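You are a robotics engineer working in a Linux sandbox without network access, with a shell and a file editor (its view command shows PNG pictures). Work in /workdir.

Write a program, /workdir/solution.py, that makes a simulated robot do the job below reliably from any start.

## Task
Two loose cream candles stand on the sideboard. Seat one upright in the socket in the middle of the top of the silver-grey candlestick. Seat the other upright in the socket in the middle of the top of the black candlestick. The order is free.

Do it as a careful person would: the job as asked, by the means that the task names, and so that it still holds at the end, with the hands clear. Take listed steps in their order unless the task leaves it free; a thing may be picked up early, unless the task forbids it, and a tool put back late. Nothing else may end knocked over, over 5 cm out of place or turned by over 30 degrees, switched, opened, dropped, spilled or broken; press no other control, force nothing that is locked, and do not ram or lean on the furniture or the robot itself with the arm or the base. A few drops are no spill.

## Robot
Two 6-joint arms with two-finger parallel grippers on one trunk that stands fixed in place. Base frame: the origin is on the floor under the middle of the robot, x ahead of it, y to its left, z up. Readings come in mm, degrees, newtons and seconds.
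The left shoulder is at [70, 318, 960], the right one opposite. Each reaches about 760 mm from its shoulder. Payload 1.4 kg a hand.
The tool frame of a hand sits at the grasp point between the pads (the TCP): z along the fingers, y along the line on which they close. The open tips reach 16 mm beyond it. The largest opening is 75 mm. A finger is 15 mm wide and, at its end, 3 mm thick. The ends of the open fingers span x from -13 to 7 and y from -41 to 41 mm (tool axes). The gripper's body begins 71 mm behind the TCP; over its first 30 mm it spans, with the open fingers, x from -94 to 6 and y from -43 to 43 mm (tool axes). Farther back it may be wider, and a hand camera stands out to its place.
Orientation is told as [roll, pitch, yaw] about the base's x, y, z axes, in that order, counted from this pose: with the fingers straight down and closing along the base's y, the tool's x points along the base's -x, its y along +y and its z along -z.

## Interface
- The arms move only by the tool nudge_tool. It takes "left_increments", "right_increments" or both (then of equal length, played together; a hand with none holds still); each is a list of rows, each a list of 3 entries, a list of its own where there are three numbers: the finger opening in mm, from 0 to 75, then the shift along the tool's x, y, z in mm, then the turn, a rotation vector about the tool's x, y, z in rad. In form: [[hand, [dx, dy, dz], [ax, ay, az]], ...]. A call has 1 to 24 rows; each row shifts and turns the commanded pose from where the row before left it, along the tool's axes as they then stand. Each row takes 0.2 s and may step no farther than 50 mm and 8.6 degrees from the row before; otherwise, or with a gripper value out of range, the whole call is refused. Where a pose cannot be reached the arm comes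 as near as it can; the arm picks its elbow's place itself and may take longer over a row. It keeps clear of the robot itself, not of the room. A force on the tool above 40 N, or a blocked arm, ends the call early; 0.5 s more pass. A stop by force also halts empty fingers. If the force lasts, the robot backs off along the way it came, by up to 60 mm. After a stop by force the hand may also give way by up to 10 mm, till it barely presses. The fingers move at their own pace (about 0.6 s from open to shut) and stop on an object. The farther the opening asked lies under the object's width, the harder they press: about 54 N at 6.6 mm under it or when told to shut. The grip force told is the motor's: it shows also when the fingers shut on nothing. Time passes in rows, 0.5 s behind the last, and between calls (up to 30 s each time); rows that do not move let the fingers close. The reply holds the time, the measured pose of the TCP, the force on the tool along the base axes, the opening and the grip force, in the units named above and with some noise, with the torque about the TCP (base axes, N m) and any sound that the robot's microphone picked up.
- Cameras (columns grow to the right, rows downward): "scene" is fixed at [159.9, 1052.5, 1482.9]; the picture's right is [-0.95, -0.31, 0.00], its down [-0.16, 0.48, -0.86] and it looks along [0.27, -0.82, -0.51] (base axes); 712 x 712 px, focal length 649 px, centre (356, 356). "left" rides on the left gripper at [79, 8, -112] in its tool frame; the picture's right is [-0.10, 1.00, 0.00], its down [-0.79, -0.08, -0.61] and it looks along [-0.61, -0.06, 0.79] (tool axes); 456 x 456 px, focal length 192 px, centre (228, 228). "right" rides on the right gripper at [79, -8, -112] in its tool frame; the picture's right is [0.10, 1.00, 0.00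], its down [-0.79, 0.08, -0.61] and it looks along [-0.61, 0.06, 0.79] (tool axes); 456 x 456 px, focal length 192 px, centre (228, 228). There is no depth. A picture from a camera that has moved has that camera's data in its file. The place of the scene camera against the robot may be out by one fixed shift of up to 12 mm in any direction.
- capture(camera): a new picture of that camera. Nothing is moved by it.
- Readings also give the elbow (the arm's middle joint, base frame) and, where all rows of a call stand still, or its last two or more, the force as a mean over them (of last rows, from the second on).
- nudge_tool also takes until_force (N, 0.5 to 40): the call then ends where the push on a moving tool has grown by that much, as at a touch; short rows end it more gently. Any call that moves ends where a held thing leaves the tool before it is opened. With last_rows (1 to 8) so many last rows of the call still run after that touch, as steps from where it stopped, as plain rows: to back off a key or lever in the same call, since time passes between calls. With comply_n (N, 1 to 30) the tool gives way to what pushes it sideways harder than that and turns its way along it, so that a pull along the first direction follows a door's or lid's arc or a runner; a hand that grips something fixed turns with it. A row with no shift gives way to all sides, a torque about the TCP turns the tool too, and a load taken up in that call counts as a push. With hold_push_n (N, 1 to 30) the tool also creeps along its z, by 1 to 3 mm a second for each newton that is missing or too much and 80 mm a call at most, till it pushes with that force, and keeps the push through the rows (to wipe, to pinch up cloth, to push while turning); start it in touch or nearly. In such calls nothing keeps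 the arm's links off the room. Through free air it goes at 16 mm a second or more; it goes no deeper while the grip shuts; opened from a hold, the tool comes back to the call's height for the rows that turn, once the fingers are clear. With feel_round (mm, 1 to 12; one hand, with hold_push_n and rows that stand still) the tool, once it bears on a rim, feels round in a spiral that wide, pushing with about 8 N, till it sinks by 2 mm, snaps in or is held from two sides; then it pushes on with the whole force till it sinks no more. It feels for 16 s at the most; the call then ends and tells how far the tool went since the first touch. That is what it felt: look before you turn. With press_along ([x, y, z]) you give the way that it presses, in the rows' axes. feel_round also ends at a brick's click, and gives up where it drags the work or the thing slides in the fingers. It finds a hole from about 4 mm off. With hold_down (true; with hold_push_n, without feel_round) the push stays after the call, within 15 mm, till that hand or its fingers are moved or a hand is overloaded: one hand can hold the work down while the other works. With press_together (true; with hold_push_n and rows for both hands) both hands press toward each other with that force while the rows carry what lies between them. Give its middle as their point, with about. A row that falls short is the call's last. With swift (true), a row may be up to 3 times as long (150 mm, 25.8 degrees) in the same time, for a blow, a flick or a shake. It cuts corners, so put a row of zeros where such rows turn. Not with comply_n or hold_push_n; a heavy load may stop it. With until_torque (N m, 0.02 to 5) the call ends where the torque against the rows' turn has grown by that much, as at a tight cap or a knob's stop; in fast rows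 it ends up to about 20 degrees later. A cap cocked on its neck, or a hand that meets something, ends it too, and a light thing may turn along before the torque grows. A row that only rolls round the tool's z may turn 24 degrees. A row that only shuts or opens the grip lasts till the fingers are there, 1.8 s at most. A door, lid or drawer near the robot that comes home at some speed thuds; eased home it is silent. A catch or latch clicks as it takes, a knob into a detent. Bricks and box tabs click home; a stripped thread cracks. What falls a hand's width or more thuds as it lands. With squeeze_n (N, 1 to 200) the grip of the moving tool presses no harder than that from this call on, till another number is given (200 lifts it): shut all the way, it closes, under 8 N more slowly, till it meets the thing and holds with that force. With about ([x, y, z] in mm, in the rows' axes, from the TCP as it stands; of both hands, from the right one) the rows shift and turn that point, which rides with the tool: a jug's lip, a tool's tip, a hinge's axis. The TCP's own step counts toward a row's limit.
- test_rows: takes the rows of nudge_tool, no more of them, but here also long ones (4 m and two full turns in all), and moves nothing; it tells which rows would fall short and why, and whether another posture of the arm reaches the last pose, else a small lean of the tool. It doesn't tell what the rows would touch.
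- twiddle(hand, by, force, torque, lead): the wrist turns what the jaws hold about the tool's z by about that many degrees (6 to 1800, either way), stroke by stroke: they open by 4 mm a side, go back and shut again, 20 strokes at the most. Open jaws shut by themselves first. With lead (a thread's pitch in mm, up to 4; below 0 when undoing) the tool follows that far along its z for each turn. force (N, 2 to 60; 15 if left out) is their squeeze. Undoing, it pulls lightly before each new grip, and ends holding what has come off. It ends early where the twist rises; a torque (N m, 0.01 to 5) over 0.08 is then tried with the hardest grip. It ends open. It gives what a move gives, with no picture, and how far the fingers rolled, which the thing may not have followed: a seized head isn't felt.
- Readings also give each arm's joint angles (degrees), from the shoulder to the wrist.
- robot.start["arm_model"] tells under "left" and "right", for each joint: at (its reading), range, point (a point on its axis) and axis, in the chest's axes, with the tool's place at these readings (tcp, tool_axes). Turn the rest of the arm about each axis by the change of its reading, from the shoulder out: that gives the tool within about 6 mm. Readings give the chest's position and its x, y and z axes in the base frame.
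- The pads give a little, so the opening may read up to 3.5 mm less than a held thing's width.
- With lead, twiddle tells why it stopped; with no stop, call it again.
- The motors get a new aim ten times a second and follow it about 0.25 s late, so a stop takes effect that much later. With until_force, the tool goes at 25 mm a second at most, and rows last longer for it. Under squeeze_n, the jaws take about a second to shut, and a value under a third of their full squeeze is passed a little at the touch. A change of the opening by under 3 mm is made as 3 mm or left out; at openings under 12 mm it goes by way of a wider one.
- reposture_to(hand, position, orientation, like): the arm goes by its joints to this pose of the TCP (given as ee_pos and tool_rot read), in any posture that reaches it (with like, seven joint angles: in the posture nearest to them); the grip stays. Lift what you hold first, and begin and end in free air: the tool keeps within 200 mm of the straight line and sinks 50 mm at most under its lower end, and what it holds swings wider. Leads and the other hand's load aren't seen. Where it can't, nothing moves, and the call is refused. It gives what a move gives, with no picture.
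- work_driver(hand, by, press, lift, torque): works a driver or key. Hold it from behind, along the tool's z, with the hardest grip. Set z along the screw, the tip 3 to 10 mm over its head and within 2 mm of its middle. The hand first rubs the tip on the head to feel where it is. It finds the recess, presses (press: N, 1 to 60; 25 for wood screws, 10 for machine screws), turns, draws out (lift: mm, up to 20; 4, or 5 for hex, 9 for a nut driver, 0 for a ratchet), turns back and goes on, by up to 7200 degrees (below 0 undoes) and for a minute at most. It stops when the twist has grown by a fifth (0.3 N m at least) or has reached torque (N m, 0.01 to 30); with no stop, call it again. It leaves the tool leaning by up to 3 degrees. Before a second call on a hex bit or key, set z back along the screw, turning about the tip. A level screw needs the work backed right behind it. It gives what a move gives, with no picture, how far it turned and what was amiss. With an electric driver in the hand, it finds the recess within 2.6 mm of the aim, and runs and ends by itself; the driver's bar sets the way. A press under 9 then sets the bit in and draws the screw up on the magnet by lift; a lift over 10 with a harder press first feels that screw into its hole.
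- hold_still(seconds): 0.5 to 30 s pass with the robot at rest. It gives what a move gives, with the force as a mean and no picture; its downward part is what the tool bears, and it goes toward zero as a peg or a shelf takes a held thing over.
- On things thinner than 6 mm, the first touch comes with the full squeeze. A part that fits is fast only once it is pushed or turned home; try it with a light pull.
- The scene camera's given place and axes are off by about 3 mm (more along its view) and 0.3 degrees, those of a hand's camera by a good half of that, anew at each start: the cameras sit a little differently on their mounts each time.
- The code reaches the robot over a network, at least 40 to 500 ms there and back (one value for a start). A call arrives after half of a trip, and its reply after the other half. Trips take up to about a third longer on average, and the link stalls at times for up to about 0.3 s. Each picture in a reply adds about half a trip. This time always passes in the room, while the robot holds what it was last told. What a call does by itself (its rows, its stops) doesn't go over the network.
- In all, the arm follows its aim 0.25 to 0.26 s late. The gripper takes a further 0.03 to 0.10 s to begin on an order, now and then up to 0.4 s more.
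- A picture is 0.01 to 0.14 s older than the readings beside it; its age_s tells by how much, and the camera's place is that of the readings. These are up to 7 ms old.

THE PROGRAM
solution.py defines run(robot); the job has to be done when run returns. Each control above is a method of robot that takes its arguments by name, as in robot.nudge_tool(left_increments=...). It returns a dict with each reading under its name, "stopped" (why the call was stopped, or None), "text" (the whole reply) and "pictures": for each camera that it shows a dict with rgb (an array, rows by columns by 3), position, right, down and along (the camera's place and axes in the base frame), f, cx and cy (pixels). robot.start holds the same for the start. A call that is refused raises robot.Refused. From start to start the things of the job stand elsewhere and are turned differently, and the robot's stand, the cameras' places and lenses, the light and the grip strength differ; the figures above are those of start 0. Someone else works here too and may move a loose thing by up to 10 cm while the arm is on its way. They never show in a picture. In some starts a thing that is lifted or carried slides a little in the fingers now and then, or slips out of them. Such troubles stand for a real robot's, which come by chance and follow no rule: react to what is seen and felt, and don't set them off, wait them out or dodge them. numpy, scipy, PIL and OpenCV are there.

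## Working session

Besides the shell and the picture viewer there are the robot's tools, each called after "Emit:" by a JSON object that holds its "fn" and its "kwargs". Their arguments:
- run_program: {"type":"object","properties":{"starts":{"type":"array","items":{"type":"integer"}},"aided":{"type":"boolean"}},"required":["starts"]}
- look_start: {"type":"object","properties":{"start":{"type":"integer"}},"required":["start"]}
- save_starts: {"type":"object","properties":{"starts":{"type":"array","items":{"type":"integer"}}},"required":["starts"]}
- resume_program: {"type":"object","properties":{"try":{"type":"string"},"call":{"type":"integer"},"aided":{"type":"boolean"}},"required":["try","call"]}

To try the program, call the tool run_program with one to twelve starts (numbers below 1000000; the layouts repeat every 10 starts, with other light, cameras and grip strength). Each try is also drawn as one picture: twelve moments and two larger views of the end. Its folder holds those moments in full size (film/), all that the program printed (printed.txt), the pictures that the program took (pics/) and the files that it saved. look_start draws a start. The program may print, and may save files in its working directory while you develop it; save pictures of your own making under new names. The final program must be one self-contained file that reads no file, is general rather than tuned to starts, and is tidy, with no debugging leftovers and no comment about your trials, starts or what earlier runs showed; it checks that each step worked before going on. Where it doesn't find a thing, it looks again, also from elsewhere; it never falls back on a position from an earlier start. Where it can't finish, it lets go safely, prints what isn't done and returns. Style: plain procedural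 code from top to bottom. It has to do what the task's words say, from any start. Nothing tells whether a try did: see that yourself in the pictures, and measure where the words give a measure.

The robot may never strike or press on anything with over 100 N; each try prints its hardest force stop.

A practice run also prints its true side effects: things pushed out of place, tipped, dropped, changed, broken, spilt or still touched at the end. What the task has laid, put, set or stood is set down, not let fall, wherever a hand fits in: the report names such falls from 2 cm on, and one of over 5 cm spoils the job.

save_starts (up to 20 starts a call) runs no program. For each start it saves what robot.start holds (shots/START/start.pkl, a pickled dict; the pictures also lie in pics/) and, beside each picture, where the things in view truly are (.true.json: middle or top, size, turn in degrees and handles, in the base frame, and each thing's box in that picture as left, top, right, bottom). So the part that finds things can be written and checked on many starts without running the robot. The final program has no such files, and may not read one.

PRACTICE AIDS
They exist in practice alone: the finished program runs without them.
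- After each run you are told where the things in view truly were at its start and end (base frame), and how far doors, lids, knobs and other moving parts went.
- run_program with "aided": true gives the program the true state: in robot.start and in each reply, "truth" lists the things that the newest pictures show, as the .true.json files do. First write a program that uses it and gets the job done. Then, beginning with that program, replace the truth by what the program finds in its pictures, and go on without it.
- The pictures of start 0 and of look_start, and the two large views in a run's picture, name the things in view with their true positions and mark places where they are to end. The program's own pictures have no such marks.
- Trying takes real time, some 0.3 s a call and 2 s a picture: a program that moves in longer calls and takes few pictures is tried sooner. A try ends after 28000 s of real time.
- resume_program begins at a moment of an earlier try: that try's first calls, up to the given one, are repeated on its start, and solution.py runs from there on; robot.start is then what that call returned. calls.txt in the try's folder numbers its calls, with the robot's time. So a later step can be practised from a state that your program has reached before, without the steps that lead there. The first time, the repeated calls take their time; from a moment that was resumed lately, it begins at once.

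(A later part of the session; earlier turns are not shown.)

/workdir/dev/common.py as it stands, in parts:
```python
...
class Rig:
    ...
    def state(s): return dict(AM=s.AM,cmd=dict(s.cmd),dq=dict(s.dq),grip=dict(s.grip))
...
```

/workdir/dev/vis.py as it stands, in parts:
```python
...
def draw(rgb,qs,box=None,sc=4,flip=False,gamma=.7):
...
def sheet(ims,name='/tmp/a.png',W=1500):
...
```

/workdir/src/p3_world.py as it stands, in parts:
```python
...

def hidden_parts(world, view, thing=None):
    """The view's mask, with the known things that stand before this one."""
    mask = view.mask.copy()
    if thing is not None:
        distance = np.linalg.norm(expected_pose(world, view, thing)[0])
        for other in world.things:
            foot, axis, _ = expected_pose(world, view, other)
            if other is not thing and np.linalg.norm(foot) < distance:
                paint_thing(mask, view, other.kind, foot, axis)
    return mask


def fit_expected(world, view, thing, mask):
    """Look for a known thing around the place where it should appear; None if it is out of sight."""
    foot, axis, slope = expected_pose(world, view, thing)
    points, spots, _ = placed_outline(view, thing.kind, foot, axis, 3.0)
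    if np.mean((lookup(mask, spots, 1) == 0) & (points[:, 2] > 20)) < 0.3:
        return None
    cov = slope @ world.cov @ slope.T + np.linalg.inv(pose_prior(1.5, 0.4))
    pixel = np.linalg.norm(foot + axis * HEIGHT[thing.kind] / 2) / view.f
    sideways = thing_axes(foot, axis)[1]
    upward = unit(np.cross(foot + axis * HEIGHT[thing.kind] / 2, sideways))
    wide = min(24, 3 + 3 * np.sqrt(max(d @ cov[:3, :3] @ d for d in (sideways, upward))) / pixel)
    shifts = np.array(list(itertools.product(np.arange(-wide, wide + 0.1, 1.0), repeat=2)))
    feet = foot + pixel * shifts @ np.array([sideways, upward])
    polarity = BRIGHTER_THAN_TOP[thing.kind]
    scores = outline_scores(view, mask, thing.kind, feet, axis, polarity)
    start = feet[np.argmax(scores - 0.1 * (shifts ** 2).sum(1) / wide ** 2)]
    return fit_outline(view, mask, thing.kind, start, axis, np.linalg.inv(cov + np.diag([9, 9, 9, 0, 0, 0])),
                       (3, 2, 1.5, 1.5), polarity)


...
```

```bash
cd /workdir && cat src/p5_move.py src/p6_job.py dev/debug.py dev/mk2.sh dev/vis.py
```

```text
# ---------------------------------------------------------------- moving and looking

class Setback(Exception):
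    """A step did not work; the program takes stock and tries anew."""


def read_pose(world, hand):
    return np.array(world.reply[hand + "_ee_pos"], float), orientation(world.reply[hand + "_tool_rot"])


def read_joints(world, hand):
    return np.radians(world.reply[hand + "_joint angles"])[JOINTS]


def true_pose(world, hand):
    """Where the tool truly is, by its reading and the joint offsets."""
    joints = read_joints(world, hand)
    tcp, rot, _, _ = forward(world.arm[hand], np.array([joints, joints + joint_offsets(world, hand)]))
    position, axes = read_pose(world, hand)
    return position + tcp[1] - tcp[0], rot[1] @ rot[0].T @ axes


def as_read(world, hand, positions, rotations):
    """The readings at which the tool truly has these poses."""
    joints, _ = inverse(world.arm[hand], positions, rotations)
    return forward(world.arm[hand], joints - joint_offsets(world, hand))[:2]


def command(world, hand, positions, rotations, rest=1, **options):
    """Send the tool through poses in the readings' frame, a row for each, and let it rest."""
    rows = []
    here, axes = world.aim[hand]
    for position, rot in zip(positions, rotations):
        twist = turn_vector(axes.T @ rot)
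        count = 1 + int(max(np.linalg.norm(position - here) / 45, np.degrees(np.linalg.norm(twist)) / 8))
        for _ in range(count):
            rows.append([float(world.opening[hand]), ((position - here) / count @ axes).tolist(), (twist / count).tolist()])
            axes = axes @ turn(twist / count)
        here = position
    rows += [[float(world.opening[hand]), [0.0] * 3, [0.0] * 3]] * rest
    world.aim[hand] = here, axes
    for first in range(0, len(rows), 24):
        world.reply = world.robot.nudge_tool(**{hand + "_increments": rows[first:first + 24]}, **options)
        if world.reply["stopped"]:
            world.aim[hand] = read_pose(world, hand)
            raise Setback("the %s hand was stopped: %s" % (hand, world.reply["stopped"]))
    if np.linalg.norm(read_pose(world, hand)[0] - here) > 25:
        world.aim[hand] = read_pose(world, hand)
        raise Setback("the %s hand did not get where it was sent" % hand)


def move(world, hand, waypoints, step=25.0):
    """Move through true poses."""
    corners = [true_pose(world, hand), *waypoints]
    legs = [arc(world, hand, a, b, step) for a, b in zip(corners, corners[1:])]
    command(world, hand, *as_read(world, hand, *(np.concatenate(part) for part in zip(*legs))))


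def travel(world, hand, end, without=()):
    """Go to a true pose by a path that is clear of the things, for the hand and for what it holds."""
    balls = hand_balls(hand, max(world.opening[hand], 20))
    if world.held:
        foot, axis = grip_of(world)
        balls = np.vstack([balls, [(*(foot + axis * h), 11) for h in (8, 24, 40)]])
    path = find_path(world, hand, true_pose(world, hand), end, balls, obstacles(world, hand, without))
    if path is None:
        raise Setback("no clear path for the %s hand" % hand)
    move(world, hand, path[1:])


def correct(world, hand, shift, twist=np.zeros(3), pivot=None, rows=1):
    """Add a small true shift, and a turn about a pivot, to what the arm is aiming at."""
    position, axes = true_pose(world, hand)
    to_read = read_pose(world, hand)[1] @ axes.T
    lever = position - (position if pivot is None else pivot)
    shares = np.arange(1, rows + 1) / rows
    aim = world.aim[hand]
    command(world, hand, [aim[0] + to_read @ (s * shift + turn(s * twist) @ lever - lever) for s in shares],
            [turn(to_read @ twist * s) @ aim[1] for s in shares])


def set_opening(world, hand, opening, rest=3, **options):
    world.opening[hand] = opening
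    command(world, hand, [], [], rest, **options)


def take_view(world, hand):
    """A new picture of a hand's camera, with a candle in that hand masked out."""
    picture = world.robot.capture(camera=hand)["pictures"][hand]
    view = make_view(picture, hand, read_joints(world, hand), read_pose(world, hand), world.reply[hand + "_width"])
    view.hand_mask = view.mask.copy()
    if world.held and world.held.hand == hand:
        paint_thing(view.mask, view, "candle", world.held.foot, world.held.axis)
    world.view[hand] = view
    return view


def grip_of(world):
    """Foot and axis of the held candle in the tool's frame."""
    held = world.held
    return held.mount[0] + held.mount[1] @ held.foot, held.mount[1] @ held.axis


def lookout(hand, number):
    """Poses above and before the sideboard from which a hand's camera overlooks it."""
    x, y, z, pitch, yaw = [(290, 290, 1140, 48, -15), (300, 170, 1140, 48, -30), (320, 200, 1125, 52, 0),
                           (300, 260, 1135, 50, -45)][number]
    return np.array([x, y * SIDE[hand], z], float), hand_axes(pitch, yaw * SIDE[hand])


def leave_start(world, hand):
    """Back away from the sideboard before rising, since leaves may hang beside the fingers."""
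    position, rot = true_pose(world, hand)
    yaw = bearing(world, hand, position)
    back = np.linalg.norm((position - world.arm[hand].point[0])[:2]) - 175
    world.opening[hand] = APPROACH_OPENING
    clear = pulled_in(world, hand, (position, rot), max(back, 0), position[2] + 10)
    raised = pulled_in(world, hand, (position, hand_axes(30, yaw)), max(back - 25, 0), 1080)
    move(world, hand, [clear, raised, lookout(hand, 0)])


def survey(world):
    """Look over the sideboard with both hands."""
    views = []
    for hand in HANDS:
        for number in (0, 1, 2, 3):
            move(world, hand, [lookout(hand, number)])
            views.append(take_view(world, hand))
            study(world, views[-1], {"black": 1, "candle": 2, "silver": 1})
        move(world, hand, [lookout(hand, 0)])
    return views


# ---------------------------------------------------------------- the job

def camera_mount(world, view):
    """Place and axes of a view's camera in the tool's frame."""
    place, camera, _ = true_camera(world, view)
    position, rot = true_pose(world, view.hand)
    return (place - position) @ rot, rot.T @ camera


def grip_prior(mount, foot, axis, slide, swing, sideways=0.3):
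    """Covariance of a held candle's pose: it can slide between the pads and swing about their axis."""
    tool = mount[1].T
    lever = foot + mount[0] @ mount[1]
    modes = [np.r_[tool[:, 0] * slide / 3, 0, 0, 0], np.r_[tool[:, 2] * slide / 3, 0, 0, 0], np.r_[axis * slide, 0, 0, 0],
             np.r_[tool[:, 1] * sideways, 0, 0, 0], np.radians(swing) * np.r_[np.cross(tool[:, 1], lever), tool[:, 1]]]
    return sum(np.outer(mode, mode) for mode in modes) + np.linalg.inv(pose_prior(0.1, 0.1 + sideways / 2))


def measure_held(world, view, mask, slide, swing, sideways=0.3):
    held = world.held
    prior = grip_prior(held.mount, held.foot, held.axis, slide, swing, sideways)
    fit = fit_outline(view, mask, "candle", held.foot, held.axis, np.linalg.inv(prior), (4, 3, 2, 1.5, 1.5))
    return fit


def check_grip(world, hand):
    if not 15 < world.reply[hand + "_width"] < 23:
        world.held = None
        raise Setback("no candle is between the fingers")


def take_candle(world, job):
    hand, candle = job.hand, job.candle
    travel(world, hand, taking_poses(job.grip, foot_of(world, candle), job.take_yaw)[0])
    if not study(world, take_view(world, hand), {})[candle.index]:
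        raise Setback("the candle is not where it was")
    move(world, hand, taking_poses(job.grip, foot_of(world, candle), job.take_yaw)[1:], 12.0)
    for attempt in range(4):
        view = take_view(world, hand)
        if not study(world, view, {})[candle.index]:
            raise Setback("the candle is not between the fingers")
        wanted, now = holding_pose(job.grip, foot_of(world, candle), job.take_yaw), true_pose(world, hand)
        shift, twist = wanted[0] - now[0], turn_vector(wanted[1] @ now[1].T)
        LOGP('grasp err', shift @ hand_axes(90, job.take_yaw), np.degrees(twist))
        if attempt == 3 or (abs(shift @ now[1][:, 1]) < 1.2 and np.linalg.norm(shift) < 3.5):
            break
        correct(world, hand, 0.8 * shift, 0.8 * twist)
    foot, axis, _ = expected_pose(world, view, candle)
    mount = camera_mount(world, view)
    set_opening(world, hand, 0, 7, squeeze_n=45)
    check_grip(world, hand)
    world.things.remove(candle)
    world.held = held = SimpleNamespace(hand=hand, mount=mount, foot=foot, axis=axis)
    LOGP('standing', *grip_of(world))
    view = take_view(world, hand)
    fit = measure_held(world, view, view.hand_mask, 1.0, 0.7, 2.5)
    held.foot, held.axis = fit.foot, fit.axis
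    LOGP('closed', *grip_of(world), fit.support)
    position, rot = true_pose(world, hand)
    move(world, hand, [(position + UP * 25, rot)], 8.0)
    check_grip(world, hand)
    view = take_view(world, hand)
    fit = measure_held(world, view, view.hand_mask, 1.0, 0.7)
    held.foot, held.axis = fit.foot, fit.axis
    LOGP('lifted', *grip_of(world), fit.support)


def candle_at_socket(world, job):
    """Take a picture; tell the held candle's foot from the middle of the rim, and its axis."""
    hand, held = job.hand, world.held
    check_grip(world, hand)
    view = take_view(world, hand)
    let_joints_wander(world, view)
    seen = recognise(world, view, job.stick, view.mask)
    mask = view.hand_mask.copy()
    paint_thing(mask, view, job.stick.kind, *expected_pose(world, view, job.stick)[:2])
    fit = measure_held(world, view, mask, 3, 5)
    place, camera, _ = true_camera(world, view)
    offset, axis = place + camera @ held.foot - rim_of(world, job.stick), camera @ held.axis
    local = turn(np.radians(job.seat_yaw) * UP)
    LOGP('at socket', seen, offset @ local, np.degrees(axis @ local)[:2], 'loose fit', (camera @ (fit.foot - held.foot)) @ local, np.degrees(camera @ (fit.axis - held.axis)) @ local, fit.support, world.reply[hand + '_contact_force'])
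    if not seen:
        raise Setback("the candlestick is not where it was")
    return offset, axis


def steer(world, job, offset, axis, forward_by, height, lean, gain=0.8, rows=2, sink=None):
    """Move the held candle's foot towards a place near the rim's middle, and its axis towards a lean."""
    ahead = heading(job.seat_yaw)
    shift = gain * (ahead * forward_by - offset)
    shift[2] = height - offset[2] if sink is None else -sink
    wanted = UP * np.cos(np.radians(lean)) - ahead * np.sin(np.radians(lean))
    correct(world, job.hand, shift, np.cross(axis, wanted), rim_of(world, job.stick) + offset, rows)
    return candle_at_socket(world, job)


def seat_candle(world, job):
    hand, stick = job.hand, job.stick
    travel(world, hand, seating_poses(grip_of(world), rim_of(world, stick), job.seat_yaw)[0])
    offset, axis = candle_at_socket(world, job)
    for height in (15, 10, 6.5, 4):
        offset, axis = steer(world, job, offset, axis, HOOK_OFFSET, height, HOOK_LEAN)
    offset, axis = steer(world, job, offset, axis, HOOK_OFFSET, -1.5, HOOK_LEAN)
    offset, axis = steer(world, job, offset, axis, 0, 0, HOOK_LEAN, sink=3)
    offset, axis = steer(world, job, offset, axis, 0, 0, HOOK_LEAN / 2, sink=3)
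    offset, axis = steer(world, job, offset, axis, 0, 0, 0, sink=4)
    offset, axis = steer(world, job, offset, axis, 0, -17, 0)
    set_opening(world, hand, APPROACH_OPENING)
    world.held = None
    stick.filled = True
    position, rot = true_pose(world, hand)
    move(world, hand, [(position + UP * 20 - heading(job.seat_yaw) * 45, rot)], 12.0)
    take_view(world, hand)


def run(robot):
    world = new_world(robot.start)
    world.robot, world.reply, world.held, world.view = robot, robot.start, None, {}
    world.aim = {hand: read_pose(world, hand) for hand in HANDS}
    world.opening = {hand: robot.start[hand + "_width"] for hand in HANDS}
    for hand in HANDS:
        leave_start(world, hand)
    survey(world)
    for _ in range(2):
        job = plan_next(world, things_of(world, "candle"), [t for t in world.things if t.kind != "candle" and not t.filled])
        LOGP('JOB', job.hand, job.stick.kind, foot_of(world, job.candle), job.grip[0], job.take_yaw, job.seat_yaw, job.cost)
        take_candle(world, job)
        seat_candle(world, job)
        travel(world, job.hand, lookout(job.hand, 0))


# ---- dev only
import pickle, traceback
np.set_printoptions(suppress=True, linewidth=200, precision=1)
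_LOG = []
def LOGP(*a):
    print(len(_LOG), *[round(x, 2) if isinstance(x, float) else x for x in a])
class _Spy:
    def __init__(s, robot): s._r = robot; s.start = robot.start; s.Refused = robot.Refused; _LOG.append(('start', {}, robot.start))
    def __getattr__(s, name):
        def call(**k):
            r = getattr(s._r, name)(**k); _LOG.append((name, k, r)); return r
        return call
_run = run
def run(robot):
    try: _run(_Spy(robot))
    except Exception: print(traceback.format_exc()[-900:])
    finally: pickle.dump(_LOG, open('log.pkl', 'wb'))
cd /workdir; cat src/p*.py dev/debug.py "$@" > solution.py; python3 -c "import ast;ast.parse(open('solution.py').read())"
import numpy as np, cv2
from scipy.spatial.transform import Rotation as Rot
from scipy.ndimage import map_coordinates, gaussian_filter
from scipy.optimize import least_squares
UP=np.array([0,0,1.])
def stick(H,a=(34.7,0,24.8,12.6,7.05,20.1,12.55,0.5,6.25,36.4,17.8,16.05,13.4,10.4)):
    return np.array([(a[0],a[1]),(a[2],a[3]),(a[4],a[5]),(a[6],(H-16)*a[7]),(a[8],H-a[9]),(a[10],H-a[11]),(a[12],H-a[11]+.01),(a[12],H),(a[13],H+.001)],float)
CANDLE=np.array([(10,0),(10,75.)])
def cam_of(p):
    R=np.array([p['right'],p['down'],p['along']],float).T
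    U,_,V=np.linalg.svd(R)
    return dict(p=np.array(p['position'],float),R=U@V,f=p['f'],c=np.array([p['cx'],p['cy']])-0.5)
def project(cam,P):
    Q=(P-cam['p'])@cam['R']
    return cam['f']*Q[...,:2]/np.maximum(Q[...,2:],1)+cam['c']
def frame(foot,axis,eye):
    e=eye-foot; h=e@axis; u=e-h*axis; d=np.linalg.norm(u); u=u/d
    return np.array([u,np.cross(axis,u),axis]).T,d,h
def outline(prof,d,h,step=2.0,rings=None):
    """points in object frame (x to the eye); returns seg index i, fraction t, azimuth, kind"""
    out=[]
    lim=[]
    for i in range(len(prof)-1):
        (r0,h0),(r1,h1)=prof[i],prof[i+1]
        if h1-h0<0.1: lim.append(np.pi if h>h0 else 0); continue
        s=(r1-r0)/(h1-h0); c=(r0+s*(h-h0))/d
        a=np.arccos(np.clip(c,-1,1)); lim.append(a)
        if abs(c)<1:
            n=max(2,int(np.hypot(r1-r0,h1-h0)/step))
            for t in (np.arange(n)+.5)/n:
                out+= [(i,t,a,0),(i,t,-a,0)]
    lim=[np.pi if h<prof[0,1] else 0]+lim+[np.pi if h>prof[-1,1] else 0]
    for i in (rings if rings is not None else range(len(prof))):
        n=int(2*np.pi*prof[i,0]/step)
        for a in (np.arange(n)+.5)/n*2*np.pi-np.pi:
            f=int(abs(a)<lim[i])+int(abs(a)<lim[i+1])
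            if f: out.append((min(i,len(prof)-2),float(i==len(prof)-1),a,f))
    o=np.array(out)
    P,T=points(prof,o)
    ray=np.array([d,0,h])-P; ray/=np.linalg.norm(ray,axis=1)[:,None]
    S=P[:,None]+ray[:,None]*np.arange(1.5,70,1.5)[None,:,None]
    hid=(np.hypot(S[...,0],S[...,1])<np.interp(S[...,2],prof[:,1],prof[:,0],left=-1,right=-1)-.3).any(1)
    return o[~hid]
def points(prof,o):
    i=o[:,0].astype(int); t=o[:,1:2]; a=o[:,2]
    rh=prof[i]*(1-t)+prof[i+1]*t; dd=prof[i+1]-prof[i]
    P=np.c_[rh[:,0]*np.cos(a),rh[:,0]*np.sin(a),rh[:,1]]
    T=np.where(o[:,3:4]==0,np.c_[dd[:,0]*np.cos(a),dd[:,0]*np.sin(a),dd[:,1]],np.c_[-np.sin(a),np.cos(a),0*a])
    return P,T/np.linalg.norm(T,axis=1)[:,None]
def img_outline(cam,prof,foot,axis=UP,step=2.0,rings=None,o=None):
    F,d,h=frame(foot,axis,cam['p'])
    if o is None: o=outline(prof,d,h,step,rings)
    P,T=points(prof,o)
    q=project(cam,foot+P@F.T); t=project(cam,foot+(P+.1*T)@F.T)-q
    n=np.c_[t[:,1],-t[:,0]]; n/=np.linalg.norm(n,axis=1)[:,None]+1e-12
    return o,q,n
def gray(rgb): return rgb.astype(np.float32)@np.array([.3,.45,.25],np.float32)
def edges(g,q,n,w):
    s=np.arange(-w-1,w+1.01,.25)
    X=q[:,None]+n[:,None]*s[None,:,None]
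    v=map_coordinates(g,[X[...,1],X[...,0]],order=3,mode='nearest',prefilter=False)
    D=np.abs(v[:,4:]-v[:,:-4]); s=s[2:-2]
    k=np.clip(np.argmax(D*np.exp(-.5*(s/w/1.2)**2),1),1,len(s)-2); i=np.arange(len(q))
    a,b,c=D[i,k-1],D[i,k],D[i,k+1]
    off=s[k]+.25*np.clip(.5*(a-c)/np.minimum(a-2*b+c,-1e-6),-3,3)
    ok=(np.abs(off)<w)&(q>2).all(1)&(q<g.shape[0]-3).all(1)
    return off,b*ok
def draw(rgb,qs,box=None,sc=4,flip=False,gamma=.7):
    if box is None:
        a=np.vstack(qs); box=np.r_[a.min(0)-8,a.max(0)+8]
    x0,y0,x1,y1=np.clip(np.array(box).astype(int),0,rgb.shape[0])
    im=(255*(rgb[y0:y1,x0:x1]/255.)**gamma).astype(np.uint8)
    im=cv2.resize(im,None,fx=sc,fy=sc,interpolation=cv2.INTER_CUBIC)
        for u,v in q: cv2.circle(im,(int((u-x0+.5)*sc*16-8),int((v-y0+.5)*sc*16-8)),12,[(255,0,0),(0,255,0),(0,128,255),(255,255,0)][k%4],-1,cv2.LINE_AA,4)
    return im[::-1,::-1] if flip else im
def sheet(ims,name='/tmp/a.png',W=1500):
    from PIL import Image
    x=y=hh=0; pos=[]
    for i in ims:
        if x+i.shape[1]>W and x: x=0;y+=hh+4;hh=0
        pos.append((x,y)); x+=i.shape[1]+4; hh=max(hh,i.shape[0])
    S=Image.new('RGB',(min(W,max(p[0]+i.shape[1] for p,i in zip(pos,ims))),y+hh))
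    for p,i in zip(pos,ims): S.paste(Image.fromarray(np.ascontiguousarray(i)),p)
    S.save(name)
```

Emit:
{"fn": "run_program", "kwargs": {"starts": [6,3], "aided": true}}

```text
start 6: the program ran to its end; ended at 76 s after 56 calls; force stops 0; side effects: none; picture: runs/007_start6/film.png
truly, at the start (base frame, mm): candle middle [420.0, 189.0, 917.0], turned 64.0 degrees; candlestick middle [512.0, 270.0, 948.0], turned -47.0 degrees; candle middle [484.0, 52.0, 917.0], turned 137.0 degrees; candlestick middle [519.0, -62.0, 973.0], turned 138.0 degrees; potted orchid middle [561.0, -363.0, 1053.0], turned -90.0 degrees; sideboard top drawer middle [513.0, -250.0, 651.0], slid to 0.0 (shut 0.0, open 300.0)
truly, at the end (base frame, mm): candle middle [511.0, 270.0, 1038.0], turned 77.0 degrees; candlestick middle [512.0, 270.0, 948.0], turned -47.0 degrees; candle middle [484.0, 52.0, 917.0], turned 137.0 degrees; candlestick middle [519.0, -62.0, 973.0], turned 138.0 degrees; potted orchid middle [561.0, -363.0, 1053.0], turned -90.0 degrees
truly, parts that move: sideboard top drawer slides from 0 (shut) to 300 (open) mm: 0 at the start, 0 to 0 on the way, 0 at the end
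21 JOB left silver [418.5 187.5 879.7] [32.2 -0.  27. ] -17.44 -3.98 0.62
25 grasp err [ 1.6 -0.2 -1.5] [0.2 0.2 0.6]
26 standing [34.5 -0.1 26.8] [-0.8 -0.  -0.6]
27 closed [34.3 -0.  26.3] [-0.8  0.  -0.6] 0.94
29 lifted [34.4  0.  26.2] [-0.8  0.  -0.6] 1.0
31 at socket True [-13.3  -2.7  26.9] [-11.8   0.4] loose fit [-0.1  0.1 -0.2] [-0.4 -0.1 -0.1] 1.0 [0.2, 0.6, 2.1]
33 at socket True [-0.8 -1.9 15.3] [-12.1   0.1] loose fit [ 0.1  0.1 -0.1] [-0.8 -0.1 -0.2] 1.0 [0.8, -0.9, 3.3]
35 at socket True [ 1.6 -0.1  8.5] [-11.9  -0. ] loose fit [ 0.1  0.1 -0.1] [-0.5 -0.1 -0.1] 1.0 [-1.8, 0.5, -0.8]
37 at socket True [ 1.9 -0.   7.4] [-11.7  -0. ] loose fit [ 0.2  0.1 -0.1] [-0.2 -0.1 -0. ] 1.0 [-1.9, -0.8, 1.7]
39 at socket True [2.2 0.3 4.9] [-11.7  -0.1] loose fit [-1.7  0.1 -0.5] [ 2.3 -0.1  0.4] 1.0 [0.1, -0.5, 1.4]
41 at socket True [ 4.5  0.2 -0.2] [-12.7   0.1] loose fit [-1.9  0.1 -0.6] [ 2.3 -0.1  0.5] 1.0 [2.3, -0.7, 3.1]
43 at socket True [ 4.3 -0.3 -0.7] [-12.9  -0.1] loose fit [-2.2  0.1 -0.7] [ 2.5 -0.1  0.5] 1.0 [2.9, 0.1, 2.8]
45 at socket True [ 0.9 -0.6 -6.2] [-6.2 -0. ] loose fit [-3.4  0.1 -0.5] [ 3.9 -0.1  0.3] 1.0 [-4.6, -0.4, -4.3]
47 at socket True [  0.7  -0.4 -10.8] [-0.1  0.1] loose fit [-4.2  0.1 -0. ] [ 4.9 -0.1 -0.2] 1.0 [-1.8, 0.0, -2.2]
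49 at socket True [  1.3  -0.3 -12.2] [-0.2  0.1] loose fit [-3.9  0.1  0. ] [ 4.7 -0.1 -0.2] 1.0 [0.7, -0.2, 2.5]
53 JOB right black [482.2  47.6 880.7] [32.2 -0.  27. ] 39.46 27.06 0.6
Traceback (most recent call last):
  File "solution.py", line 964, in run
    try: _run(_Spy(robot))
         ~~~~^^^^^^^^^^^^^
  File "solution.py", line 945, in run
    take_candle(world, job)
    ~~~~~~~~~~~^^^^^^^^^^^^
  File "solution.py", line 859, in take_candle
    raise Setback("the candle is not between the fingers")
<run_path>.Setback: the candle is not between the fingers

start 3: the program ran to its end; ended at 38 s after 22 calls; force stops 0; side effects: none; picture: runs/007_start3/film.png
truly, at the start (base frame, mm): candle middle [425.0, 211.0, 917.0], turned 6.0 degrees; candlestick middle [498.0, 293.0, 948.0], turned 96.0 degrees; candle middle [391.0, -33.0, 917.0], turned -146.0 degrees; candlestick middle [490.0, -46.0, 973.0], turned 139.0 degrees; potted orchid middle [463.0, -426.0, 1053.0], turned -90.0 degrees; sideboard top drawer middle [513.0, -250.0, 651.0], slid to 0.0 (shut 0.0, open 300.0); candlestick middle [520.0, -650.0, 938.0], turned -90.0 degrees; candle middle [520.0, -650.0, 1017.0], turned -90.0 degrees
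truly, at the end (base frame, mm): candle middle [425.0, 211.0, 917.0], turned 6.0 degrees; candlestick middle [498.0, 293.0, 948.0], turned 96.0 degrees; candle middle [391.0, -33.0, 917.0], turned -146.0 degrees; candlestick middle [490.0, -46.0, 973.0], turned 139.0 degrees; potted orchid middle [463.0, -426.0, 1053.0], turned -90.0 degrees; candle middle [520.0, -650.0, 1017.0], turned -90.0 degrees
truly, parts that move: sideboard top drawer slides from 0 (shut) to 300 (open) mm: 0 at the start, 0 to 0 on the way, 0 at the end
21 JOB left silver [426.5 204.  880.6] [32.2 -0.  27. ] -14.66 -1.81 0.55
Traceback (most recent call last):
  File "solution.py", line 964, in run
    try: _run(_Spy(robot))
         ~~~~^^^^^^^^^^^^^
  File "solution.py", line 945, in run
    take_candle(world, job)
    ~~~~~~~~~~~^^^^^^^^^^^^
  File "solution.py", line 854, in take_candle
    raise Setback("the candle is not where it was")
<run_path>.Setback: the candle is not where it was
```

```bash
cd /workdir && cat > dev/replay.py <<'EOF'
import sys, pickle, glob, numpy as np
sys.path.insert(0,'/workdir/dev')
import vis
np.set_printoptions(suppress=True, linewidth=200, precision=1)
class End(BaseException): pass
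class Refused(Exception): pass
def load():
    g={}
    src=''.join(open(f).read() for f in sorted(glob.glob('/workdir/src/p*.py')))
    open('/tmp/all_src.py','w').write(src)
    exec(compile(src,'/tmp/all_src.py','exec'),g)
    return g
class Mock:
    Refused=Refused
    def __init__(s,log,stop=None): s.log=log; s.i=1; s.start=log[0][2]; s.stop=stop or len(log)
    def __getattr__(s,name):
        def call(**k):
            if s.i>=s.stop: raise End()
            n,kk,r=s.log[s.i]
            if n!=name: print('diverged at',s.i,n,name); raise End()
            s.i+=1
            return r
        return call
def replay(run,stop=None,g=None,quiet=False):
    g=g or load()
    log=pickle.load(open(glob.glob('/workdir/runs/%s*/log.pkl'%run)[0],'rb'))
    m=Mock(log,stop)
    g['LOGP']=(lambda *a:None) if quiet else (lambda *a: print(m.i,*[round(x,2) if isinstance(x,float) else x for x in a]))
    nw=g['new_world']; box={}
    def new_world(start): box['w']=nw(start); return box['w']
    g['new_world']=new_world; g['_mock']=m
    try: g['run'](m)
    except End: pass
    except g['Setback'] as e: print('Setback',e)
    g['new_world']=nw
    return g,box['w'],log
def show(g,w,view,extra=(),sc=2,box=(0,0,456,456),things=None,mask=True):
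    qs=[np.zeros((0,2))]
    for t in (w.things if things is None else things):
        f,a,_=g['expected_pose'](w,view,t)
        p,s,n=g['placed_outline'](view,t.kind,f,a,3.0,True); qs[0]=np.vstack([qs[0],s[p[:,2]>20]])
    for kind,f,a in extra:
        p,s,n=g['placed_outline'](view,kind,f,a,3.0,True); qs.append(s[p[:,2]>20])
    rgb=view.rgb.copy()
    if mask: 
        import cv2
        e=cv2.dilate(view.mask,np.ones((2,2),np.uint8))-view.mask; rgb[e>0]=(0,255,255)
    qs=[q[(np.abs(q)<1000).all(1)] for q in qs]
    return vis.draw(np.clip(rgb,0,255),qs,box,sc,flip=True)
EOF
cat > /tmp/t1.py <<'EOF'
import sys; sys.path.insert(0,'/workdir/dev')
from replay import *
ims=[]
for run,hand in (('007_start6','right'),('007_start3','left')):
    g,w,log=replay(run,quiet=True)
    v=w.view[hand]
    ex=[]
    for t in w.things:
        m=g['hidden_parts'](w,v,t); fit=g['fit_expected'](w,v,t,m)
        if fit is None: print(t.kind,'none'); continue
        f,a,_=g['expected_pose'](w,v,t)
        st,cv=w.state.copy(),w.cov.copy()
        g['absorb'](w,v,t,fit); w.state,w.cov=st,cv
        print(t.kind,g['foot_of'](w,t),fit.foot-f,np.degrees(fit.axis-a),fit.sight,fit.support,fit.surprise); ex.append((t.kind,fit.foot,fit.axis))
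    ims.append(show(g,w,v,ex,sc=2,box=(60,60,420,420)))
vis.sheet(ims)
EOF
python3 /tmp/t1.py
```

```text
Setback the candle is not between the fingers
black [515.1 -68.1 881. ] [-0.5 -0.3  0.5] [ 0.4  0.  -0.4] 0.3721461187214612 0.8588957055214724 6.963989481416759
candle [482.   47.2 881. ] [-0.1  1.5  0.4] [-0.2 -0.   0.4] 1.0 0.95 45.04197271838384
silver [513.1 266.8 881. ] [-0.6  0.3 -1.4] [-0.1 -0.  -0.4] 0.5833333333333334 0.8809523809523809 5.4594711192843475
Setback the candle is not where it was
black [487.2 -55.7 880.7] [ 0.7  0.2 -0.8] [ 0.2 -0.   0.1] 1.0 0.9230769230769231 1.740689171203288
candle [426.6 203.7 880.7] [-0.6 -3.2  6.6] [ 0.2 -0.  -0. ] 1.0 0.8151260504201681 53.833787925378815
candle [388.3 -41.1 880.7] [-4.1  0.8 -7.7] [ 0.2 -0.   0.2] 0.48333333333333334 0.7241379310344828 201.0012233632365
silver [500.7 285.5 880.7] [-0.1  0.2 -0. ] [-0.6  0.  -0.6] 0.8411214953271028 0.8277777777777777 14.592042065579983
```

View /tmp/a.png

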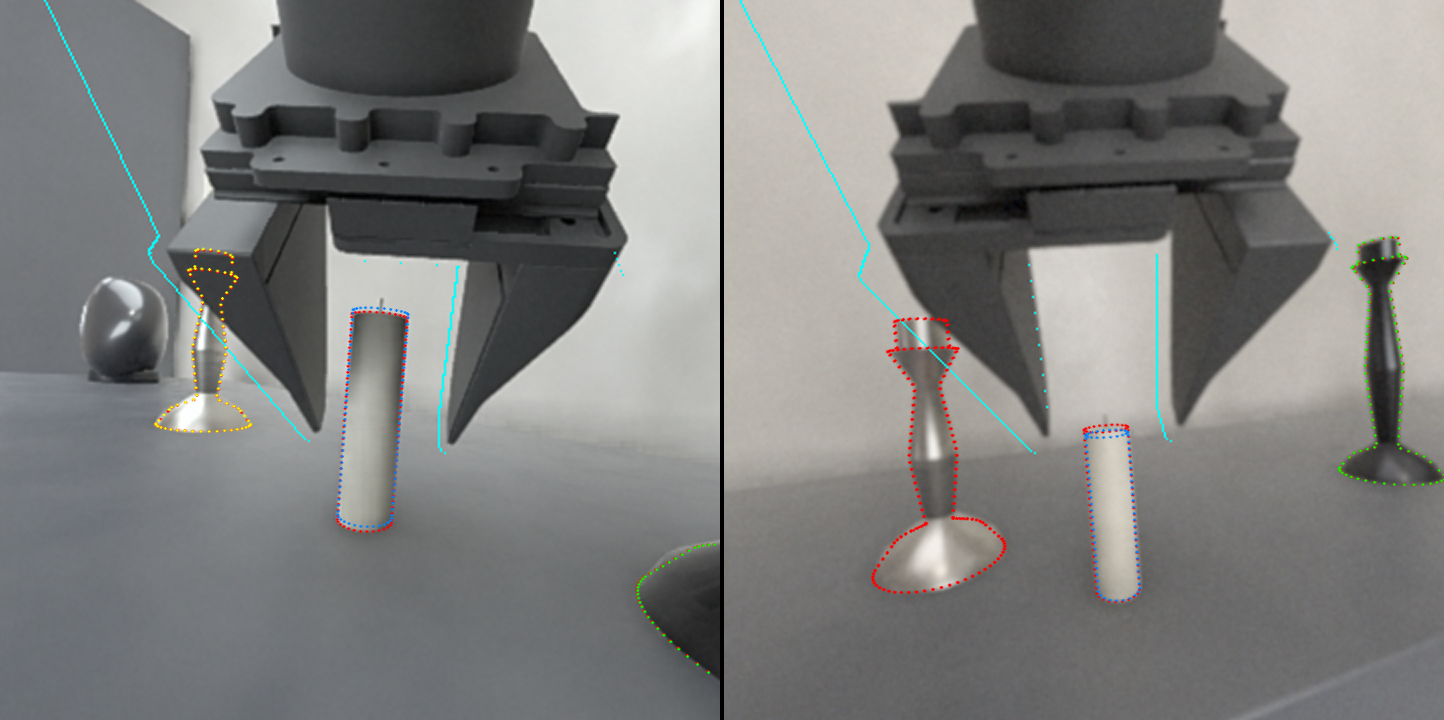

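```bash
cd /workdir && cat > /tmp/t2.py <<'EOF'
import sys; sys.path.insert(0,'/workdir/dev')
from replay import *
g=load(); ims=[]
mh=g['measure_held']
def spy(world,view,mask,*a):
    fit=mh(world,view,mask,*a); i=g['_mock'].i
    tr=g['_mock'].log[i-1][2].get('truth')
    if i==31: print(tr)
    print(i,[(t.get('name') or t.get('what'),t.get('middle')) for t in tr if 'candle' in str(t)][:3])
    if i in (29,35,39,41,45,47,49): ims.append(show(g,world,view,[('candle',world.held.foot,world.held.axis),('candle',fit.foot,fit.axis)],sc=4,box=(185,90,275,290),mask=False))
    return fit
g['measure_held']=spy
replay('007_start6',g=g,stop=52,quiet=True)
vis.sheet(ims[1:],W=2300)
EOF
python3 /tmp/t2.py
```

```text
27 [('candle', None), ('candlestick', None), ('candle', None)]
29 [('candle', None), ('candlestick', None), ('candle', None)]
[{'name': 'candle', 'centre': [490.0, 269.0, 1079.0], 'size': [20.0, 20.0, 75.0], 'yaw': 77.0, 'tilt': 11, 'foot_top_z': [1040.0, 1118.0]}, {'name': 'candlestick', 'centre': [512.0, 270.0, 948.0], 'size': [70.0, 70.0, 136.0], 'yaw': -47.0, 'tilt': 0, 'foot_top_z': [880.0, 1016.0]}, {'name': 'candle', 'centre': [484.0, 52.0, 917.0], 'size': [20.0, 20.0, 75.0], 'yaw': 137.0, 'tilt': 0, 'foot_top_z': [880.0, 955.0]}, {'name': 'candlestick', 'centre': [519.0, -62.0, 973.0], 'size': [70.0, 70.0, 186.0], 'yaw': 138.0, 'tilt': 0, 'foot_top_z': [880.0, 1066.0]}, {'name': 'potted orchid', 'centre': [561.0, -363.0, 1053.0], 'size': [188.0, 211.0, 346.0], 'yaw': -90.0, 'tilt': 0, 'foot_top_z': [880.0, 1226.0]}]
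31 [('candle', None), ('candlestick', None), ('candle', None)]
33 [('candle', None), ('candlestick', None), ('candle', None)]
35 [('candle', None), ('candlestick', None), ('candle', None)]
37 [('candle', None), ('candlestick', None), ('candle', None)]
39 [('candle', None), ('candlestick', None), ('candle', None)]
41 [('candle', None), ('candlestick', None), ('candle', None)]
43 [('candle', None), ('candlestick', None), ('candle', None)]
45 [('candle', None), ('candlestick', None), ('candle', None)]
47 [('candle', None), ('candlestick', None), ('candle', None)]
49 [('candle', None), ('candlestick', None), ('candle', None)]
```

View /tmp/a.png

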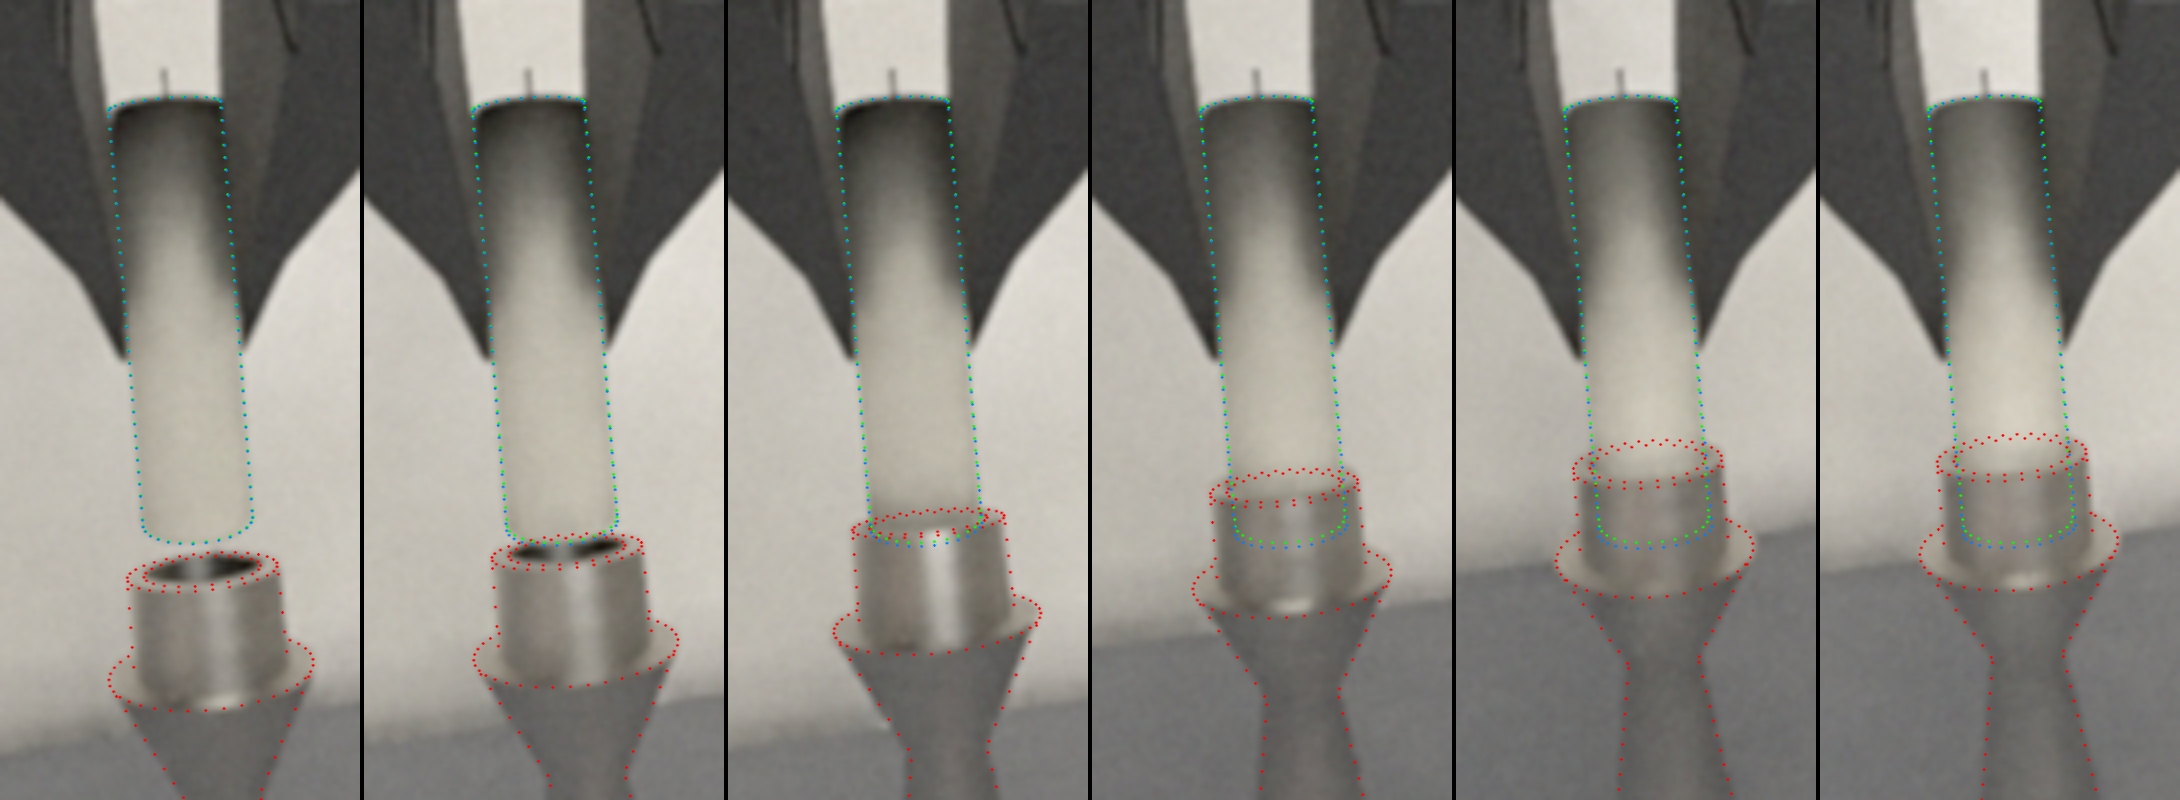

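```bash
cd /workdir && cat > /tmp/t3.py <<'EOF'
import sys,pickle,glob,numpy as np
log=pickle.load(open(glob.glob('/workdir/runs/%s*/log.pkl'%sys.argv[1])[0],'rb'))
a,b=int(sys.argv[2]),int(sys.argv[3])
for i in range(a,min(b,len(log))):
    n,k,r=log[i]
    if n=='capture':
        print(i+1,[(t['centre'],t['tilt'],t['foot_top_z']) for t in r['truth'] if t['name']=='candle' and t['centre'][2]>919 and t['centre'][1]>-550],[(t['centre'][:2],t['tilt']) for t in r['truth'] if t['name']=='candlestick' and t['centre'][1]>-550])
EOF
python3 /tmp/t3.py 007_start6 26 53
```

```text
27 [] [([512.0, 270.0], 0), ([519.0, -62.0], 0)]
29 [([417.0, 190.0, 935.0], 1, [897.0, 972.0])] [([512.0, 270.0], 0), ([519.0, -62.0], 0)]
31 [([490.0, 269.0, 1079.0], 11, [1040.0, 1118.0])] [([512.0, 270.0], 0), ([519.0, -62.0], 0)]
33 [([502.0, 269.0, 1067.0], 12, [1028.0, 1106.0])] [([512.0, 270.0], 0), ([519.0, -62.0], 0)]
35 [([505.0, 271.0, 1060.0], 11, [1021.0, 1099.0])] [([512.0, 270.0], 0), ([519.0, -62.0], 0)]
37 [([505.0, 271.0, 1059.0], 11, [1020.0, 1098.0])] [([512.0, 270.0], 0), ([519.0, -62.0], 0)]
39 [([506.0, 271.0, 1057.0], 11, [1018.0, 1096.0])] [([512.0, 270.0], 0), ([519.0, -62.0], 0)]
41 [([508.0, 271.0, 1052.0], 12, [1013.0, 1091.0])] [([513.0, 270.0], 1), ([519.0, -62.0], 0)]
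43 [([508.0, 271.0, 1052.0], 13, [1013.0, 1091.0])] [([513.0, 271.0], 1), ([519.0, -62.0], 0)]
45 [([508.0, 270.0, 1046.0], 6, [1007.0, 1084.0])] [([512.0, 270.0], 0), ([519.0, -62.0], 0)]
47 [([511.0, 270.0, 1042.0], 1, [1004.0, 1080.0])] [([512.0, 270.0], 0), ([519.0, -62.0], 0)]
49 [([512.0, 270.0, 1041.0], 1, [1003.0, 1079.0])] [([512.0, 270.0], 0), ([519.0, -62.0], 0)]
52 [([511.0, 270.0, 1038.0], 0, [1000.0, 1075.0])] [([512.0, 270.0], 0), ([519.0, -62.0], 0)]
```

```bash
cd /workdir && cat > /tmp/t4.py <<'EOF'
import sys; sys.path.insert(0,'/workdir/dev')
from replay import *
np.set_printoptions(precision=2)
g=load()
def lags(run):
    log=pickle.load(open(glob.glob('/workdir/runs/%s*/log.pkl'%run)[0],'rb'))
    st=log[0][2]; out=[]
    arm={h:g['read_arm_model'](st,h) for h in ('left','right')}
    aim={h:(np.array(st[h+'_ee_pos'],float),g['orientation'](st[h+'_tool_rot'])) for h in arm}
    last={h:np.array(st[h+'_joint angles'])[g['JOINTS']] for h in arm}
    for i,(n,k,r) in enumerate(log):
        if n!='nudge_tool': continue
        for h in arm:
            if h+'_increments' in k:
                p,R=aim[h]
                for o,d,a in k[h+'_increments']: p=p+R@np.array(d); R=R@g['turn'](a)
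                aim[h]=p,R
                q,m=g['inverse'](arm[h],np.array([p,r[h+'_ee_pos']]),np.array([R,g['orientation'](r[h+'_tool_rot'])]))
                q=np.degrees(q); out.append((i+1,h,q[0]-q[1],q[1]-last[h],q[1],p-r[h+'_ee_pos'])); last[h]=q[1]
    return out
if __name__=='__main__':
    for i,h,l,d,q,e in lags(sys.argv[1]): print(i,h[0],'lag',l,'moved',d,e)
EOF
python3 /tmp/t4.py 007_start6; python3 -c "
import pickle;l=pickle.load(open('/workdir/runs/007_start6/log.pkl','rb'));print(l[0][2]['arm_model']['left']['range']); print(l[30][2]['text'][:900]); print(l[29][2]['text'][:900])"
```

```text
2 l lag [-0.26 -0.09 -0.29 -0.32 -0.57 -0.26] moved [ -5.91 -38.91 -19.2   12.95 -14.38 -13.75] [ 1.1 -0.3  3.1]
3 r lag [-0.06 -0.45  0.05 -0.63 -0.19 -0.04] moved [ -5.57 -38.65 -19.75  13.77 -14.91 -14.01] [0.7 0.2 2.9]
4 l lag [-0.18 -0.02 -0.36 -0.25 -0.49 -0.23] moved [-0.08 -0.07  0.06 -0.08 -0.08 -0.03] [ 1.1 -0.4  3. ]
6 l lag [ 0.44  0.23 -0.57 -0.39  0.29  0.36] moved [32.88  6.44 -1.59 -6.29 11.99 13.74] [ 1.64 -2.57  3.59]
8 l lag [ 0.35  0.24  0.22 -0.1   0.52  0.42] moved [ 5.15 -0.85  4.99 -4.49 27.14 23.45] [ 0.46 -0.91 -1.88]
10 l lag [-0.07  0.22 -0.69  0.38 -0.42 -0.29] moved [-42.3    2.53  -6.61  17.41 -63.61 -63.91] [ 0.22 -0.65  2.86]
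12 l lag [ 0.3  -0.06 -0.21 -0.03  0.39  0.16] moved [ 3.76 -7.98  3.39 -6.9  22.87 27.93] [ 0.08 -0.18  1.39]
13 r lag [-0.07 -0.4   0.11 -0.51 -0.24 -0.11] moved [ 0.01 -0.05 -0.06 -0.12  0.05  0.07] [0.4 0.3 2.1]
15 r lag [-0.03 -0.13 -0.4  -0.16 -0.02 -0.08] moved [33.88  5.27 -2.01 -7.19 15.09  8.02] [0.5  0.09 3.54]
17 r lag [ 0.57  0.07  0.64 -0.31  0.71  0.52] moved [ 6.   -0.14  4.85 -5.4  26.79 23.38] [-0.03  1.38 -3.14]
19 r lag [-0.33 -0.18  0.03  0.07 -0.61 -0.49] moved [-42.06   2.88  -7.04  17.54 -62.97 -63.35] [-0.56  0.11  1.08]
21 r lag [ 0.19 -0.55  0.36 -0.35  0.31  0.15] moved [ 3.7  -7.69  3.53 -7.06 22.8  27.72] [-0.93  0.04  0.68]
22 l lag [ 0.41  0.1   0.25 -0.03  0.55  0.37] moved [ 22.31  13.45  35.44 -53.44  15.21  14.18] [-1.22 -0.79 -2.2 ]
24 l lag [ 0.11  0.47  0.17 -0.38  0.31  0.23] moved [  0.36  12.58   0.83 -13.62  -0.05   0.03] [ 0.02 -0.02 -3.07]
26 l lag [ 0.22  0.51 -0.06  0.03  0.3  -0.01] moved [-0.11 -0.04  0.23 -0.41  0.    0.24] [-0.28 -0.52 -2.87]
28 l lag [ 0.06 -0.45 -0.81  0.26  0.05  0.07] moved [-0.07 -2.02 -3.21  6.24 -0.05 -0.08] [ 3.01 -1.23  7.64]
30 l lag [ 0.02  0.18  0.51 -0.94  0.38 -0.07] moved [-12.62   0.67 -25.27  12.2    1.01   0.19] [ 1.72  0.91 -2.06]
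32 l lag [-0.08  0.35  0.27 -0.6   0.3  -0.29] moved [-0.04  2.39  0.72 -3.5   0.2  -0.13] [ 1.65  1.63 -2.73]
34 l lag [-0.04  0.3   0.06 -0.42  0.27 -0.2 ] moved [-0.22  0.76  0.59 -1.04 -0.05 -0.28] [ 1.58  1.19 -1.31]
36 l lag [-0.02  0.22  0.4  -0.83  0.29 -0.18] moved [-0.04  0.17  0.06 -0.13 -0.04 -0.02] [ 1.55  1.04 -1.99]
38 l lag [-0.02  0.17  0.86 -1.44  0.28 -0.15] moved [ 0.   -0.    0.53 -0.52  0.    0.  ] [ 1.72  0.96 -3.16]
40 l lag [ 0.12  0.2   0.49 -0.17  0.47 -0.14] moved [-0.09 -0.05  1.99 -3.04 -0.19  0.05] [-0.64  0.6  -4.8 ]
42 l lag [-0.02  0.05  0.46  0.98  0.37 -0.18] moved [ 0.22 -0.06  0.32 -0.46  0.22  0.  ] [-3.79  1.56 -7.2 ]
44 l lag [-0.08  0.42 -0.42  1.27  0.28 -0.09] moved [-0.15  4.17 -8.03 11.07 -0.39 -0.16] [-1.81  1.58 -3.88]
46 l lag [-0.09  0.48 -0.43  1.32  0.21 -0.06] moved [-0.14  5.18 -8.64  9.56 -0.25 -0.18] [-2.25  1.47 -4.13]
48 l lag [-0.08  0.35  0.74  0.45  0.25 -0.1 ] moved [-0.   -0.    0.33 -0.43 -0.   -0.  ] [-3.23  1.59 -9.09]
50 l lag [-0.03  0.38  0.64  0.52  0.38 -0.07] moved [-0.05 -0.03  0.1  -0.07 -0.13 -0.03] [-3.13  1.59 -8.79]
51 l lag [ 0.11 -0.81  0.57  0.44  0.18  0.07] moved [-0.08 -8.63  4.58  3.85 -0.16 -0.05] [-4.5  -0.07  0.32]
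53 l lag [ 0.19  0.22 -0.91  0.59 -0.18 -0.19] moved [-10.17 -29.02   0.03  33.55 -14.66 -13.41] [-0.58 -1.23  3.29]
54 r lag [ 0.27  0.54 -0.34 -0.55  0.34  0.26] moved [ 45.51  49.78  -1.68 -52.23  15.38  14.23] [ 1.36  3.42 -0.72]
56 r lag [ 0.34  0.62 -0.54  0.09  0.27  0.42] moved [ 0.03  9.58 -3.6  -6.96  0.01  0.24] [-0.46  3.34 -2.24]
[[-148.0, 173.0], [-88.0, 118.0], [0.0, 0.0], [2.0, 175.0], [-88.0, 88.0], [2.0, 178.0], [-118.0, 118.0]]
taken
clock: 48.8
left_ee_pos: [492.4, 269.9, 1083.0]
left_tool_rot: [-3.5, -61.7, -0.1]
left_contact_force: [0.2, 0.6, 2.1]
left_moment: [0.03, 0.07, -0.04]
left_width: 18.6
left_grasp_force: 41.6
left_joint angles: [3.6, -6.4, 0.0, 107.1, 17.5, 89.6, 1.7]
left_elbow: [50.9, 301.1, 1222.2]
right_ee_pos: [299.2, -292.6, 1145.4]
right_tool_rot: [-7.5, -48.7, 23.5]
right_contact_force: [0.0, -2.1, 1.1]
right_moment: [-0.01, 0.02, 0.05]
right_width: 48.0
right_grasp_force: 0.0
right_joint angles: [-4.3, -30.5, 0.0, 97.9, 64.9, 76.6, -18.4]
right_elbow: [-54.1, -291.9, 1187.0]
left joints allow a turn about the tool's z of: [120.0, -120.0]
chest position: [0.1, 0.1, 960.0]
chest axes: [[1.0, 0.0, 0.0], [0.0, 1.0, 0.0], [0.0, 0.0, 1.0]]
```

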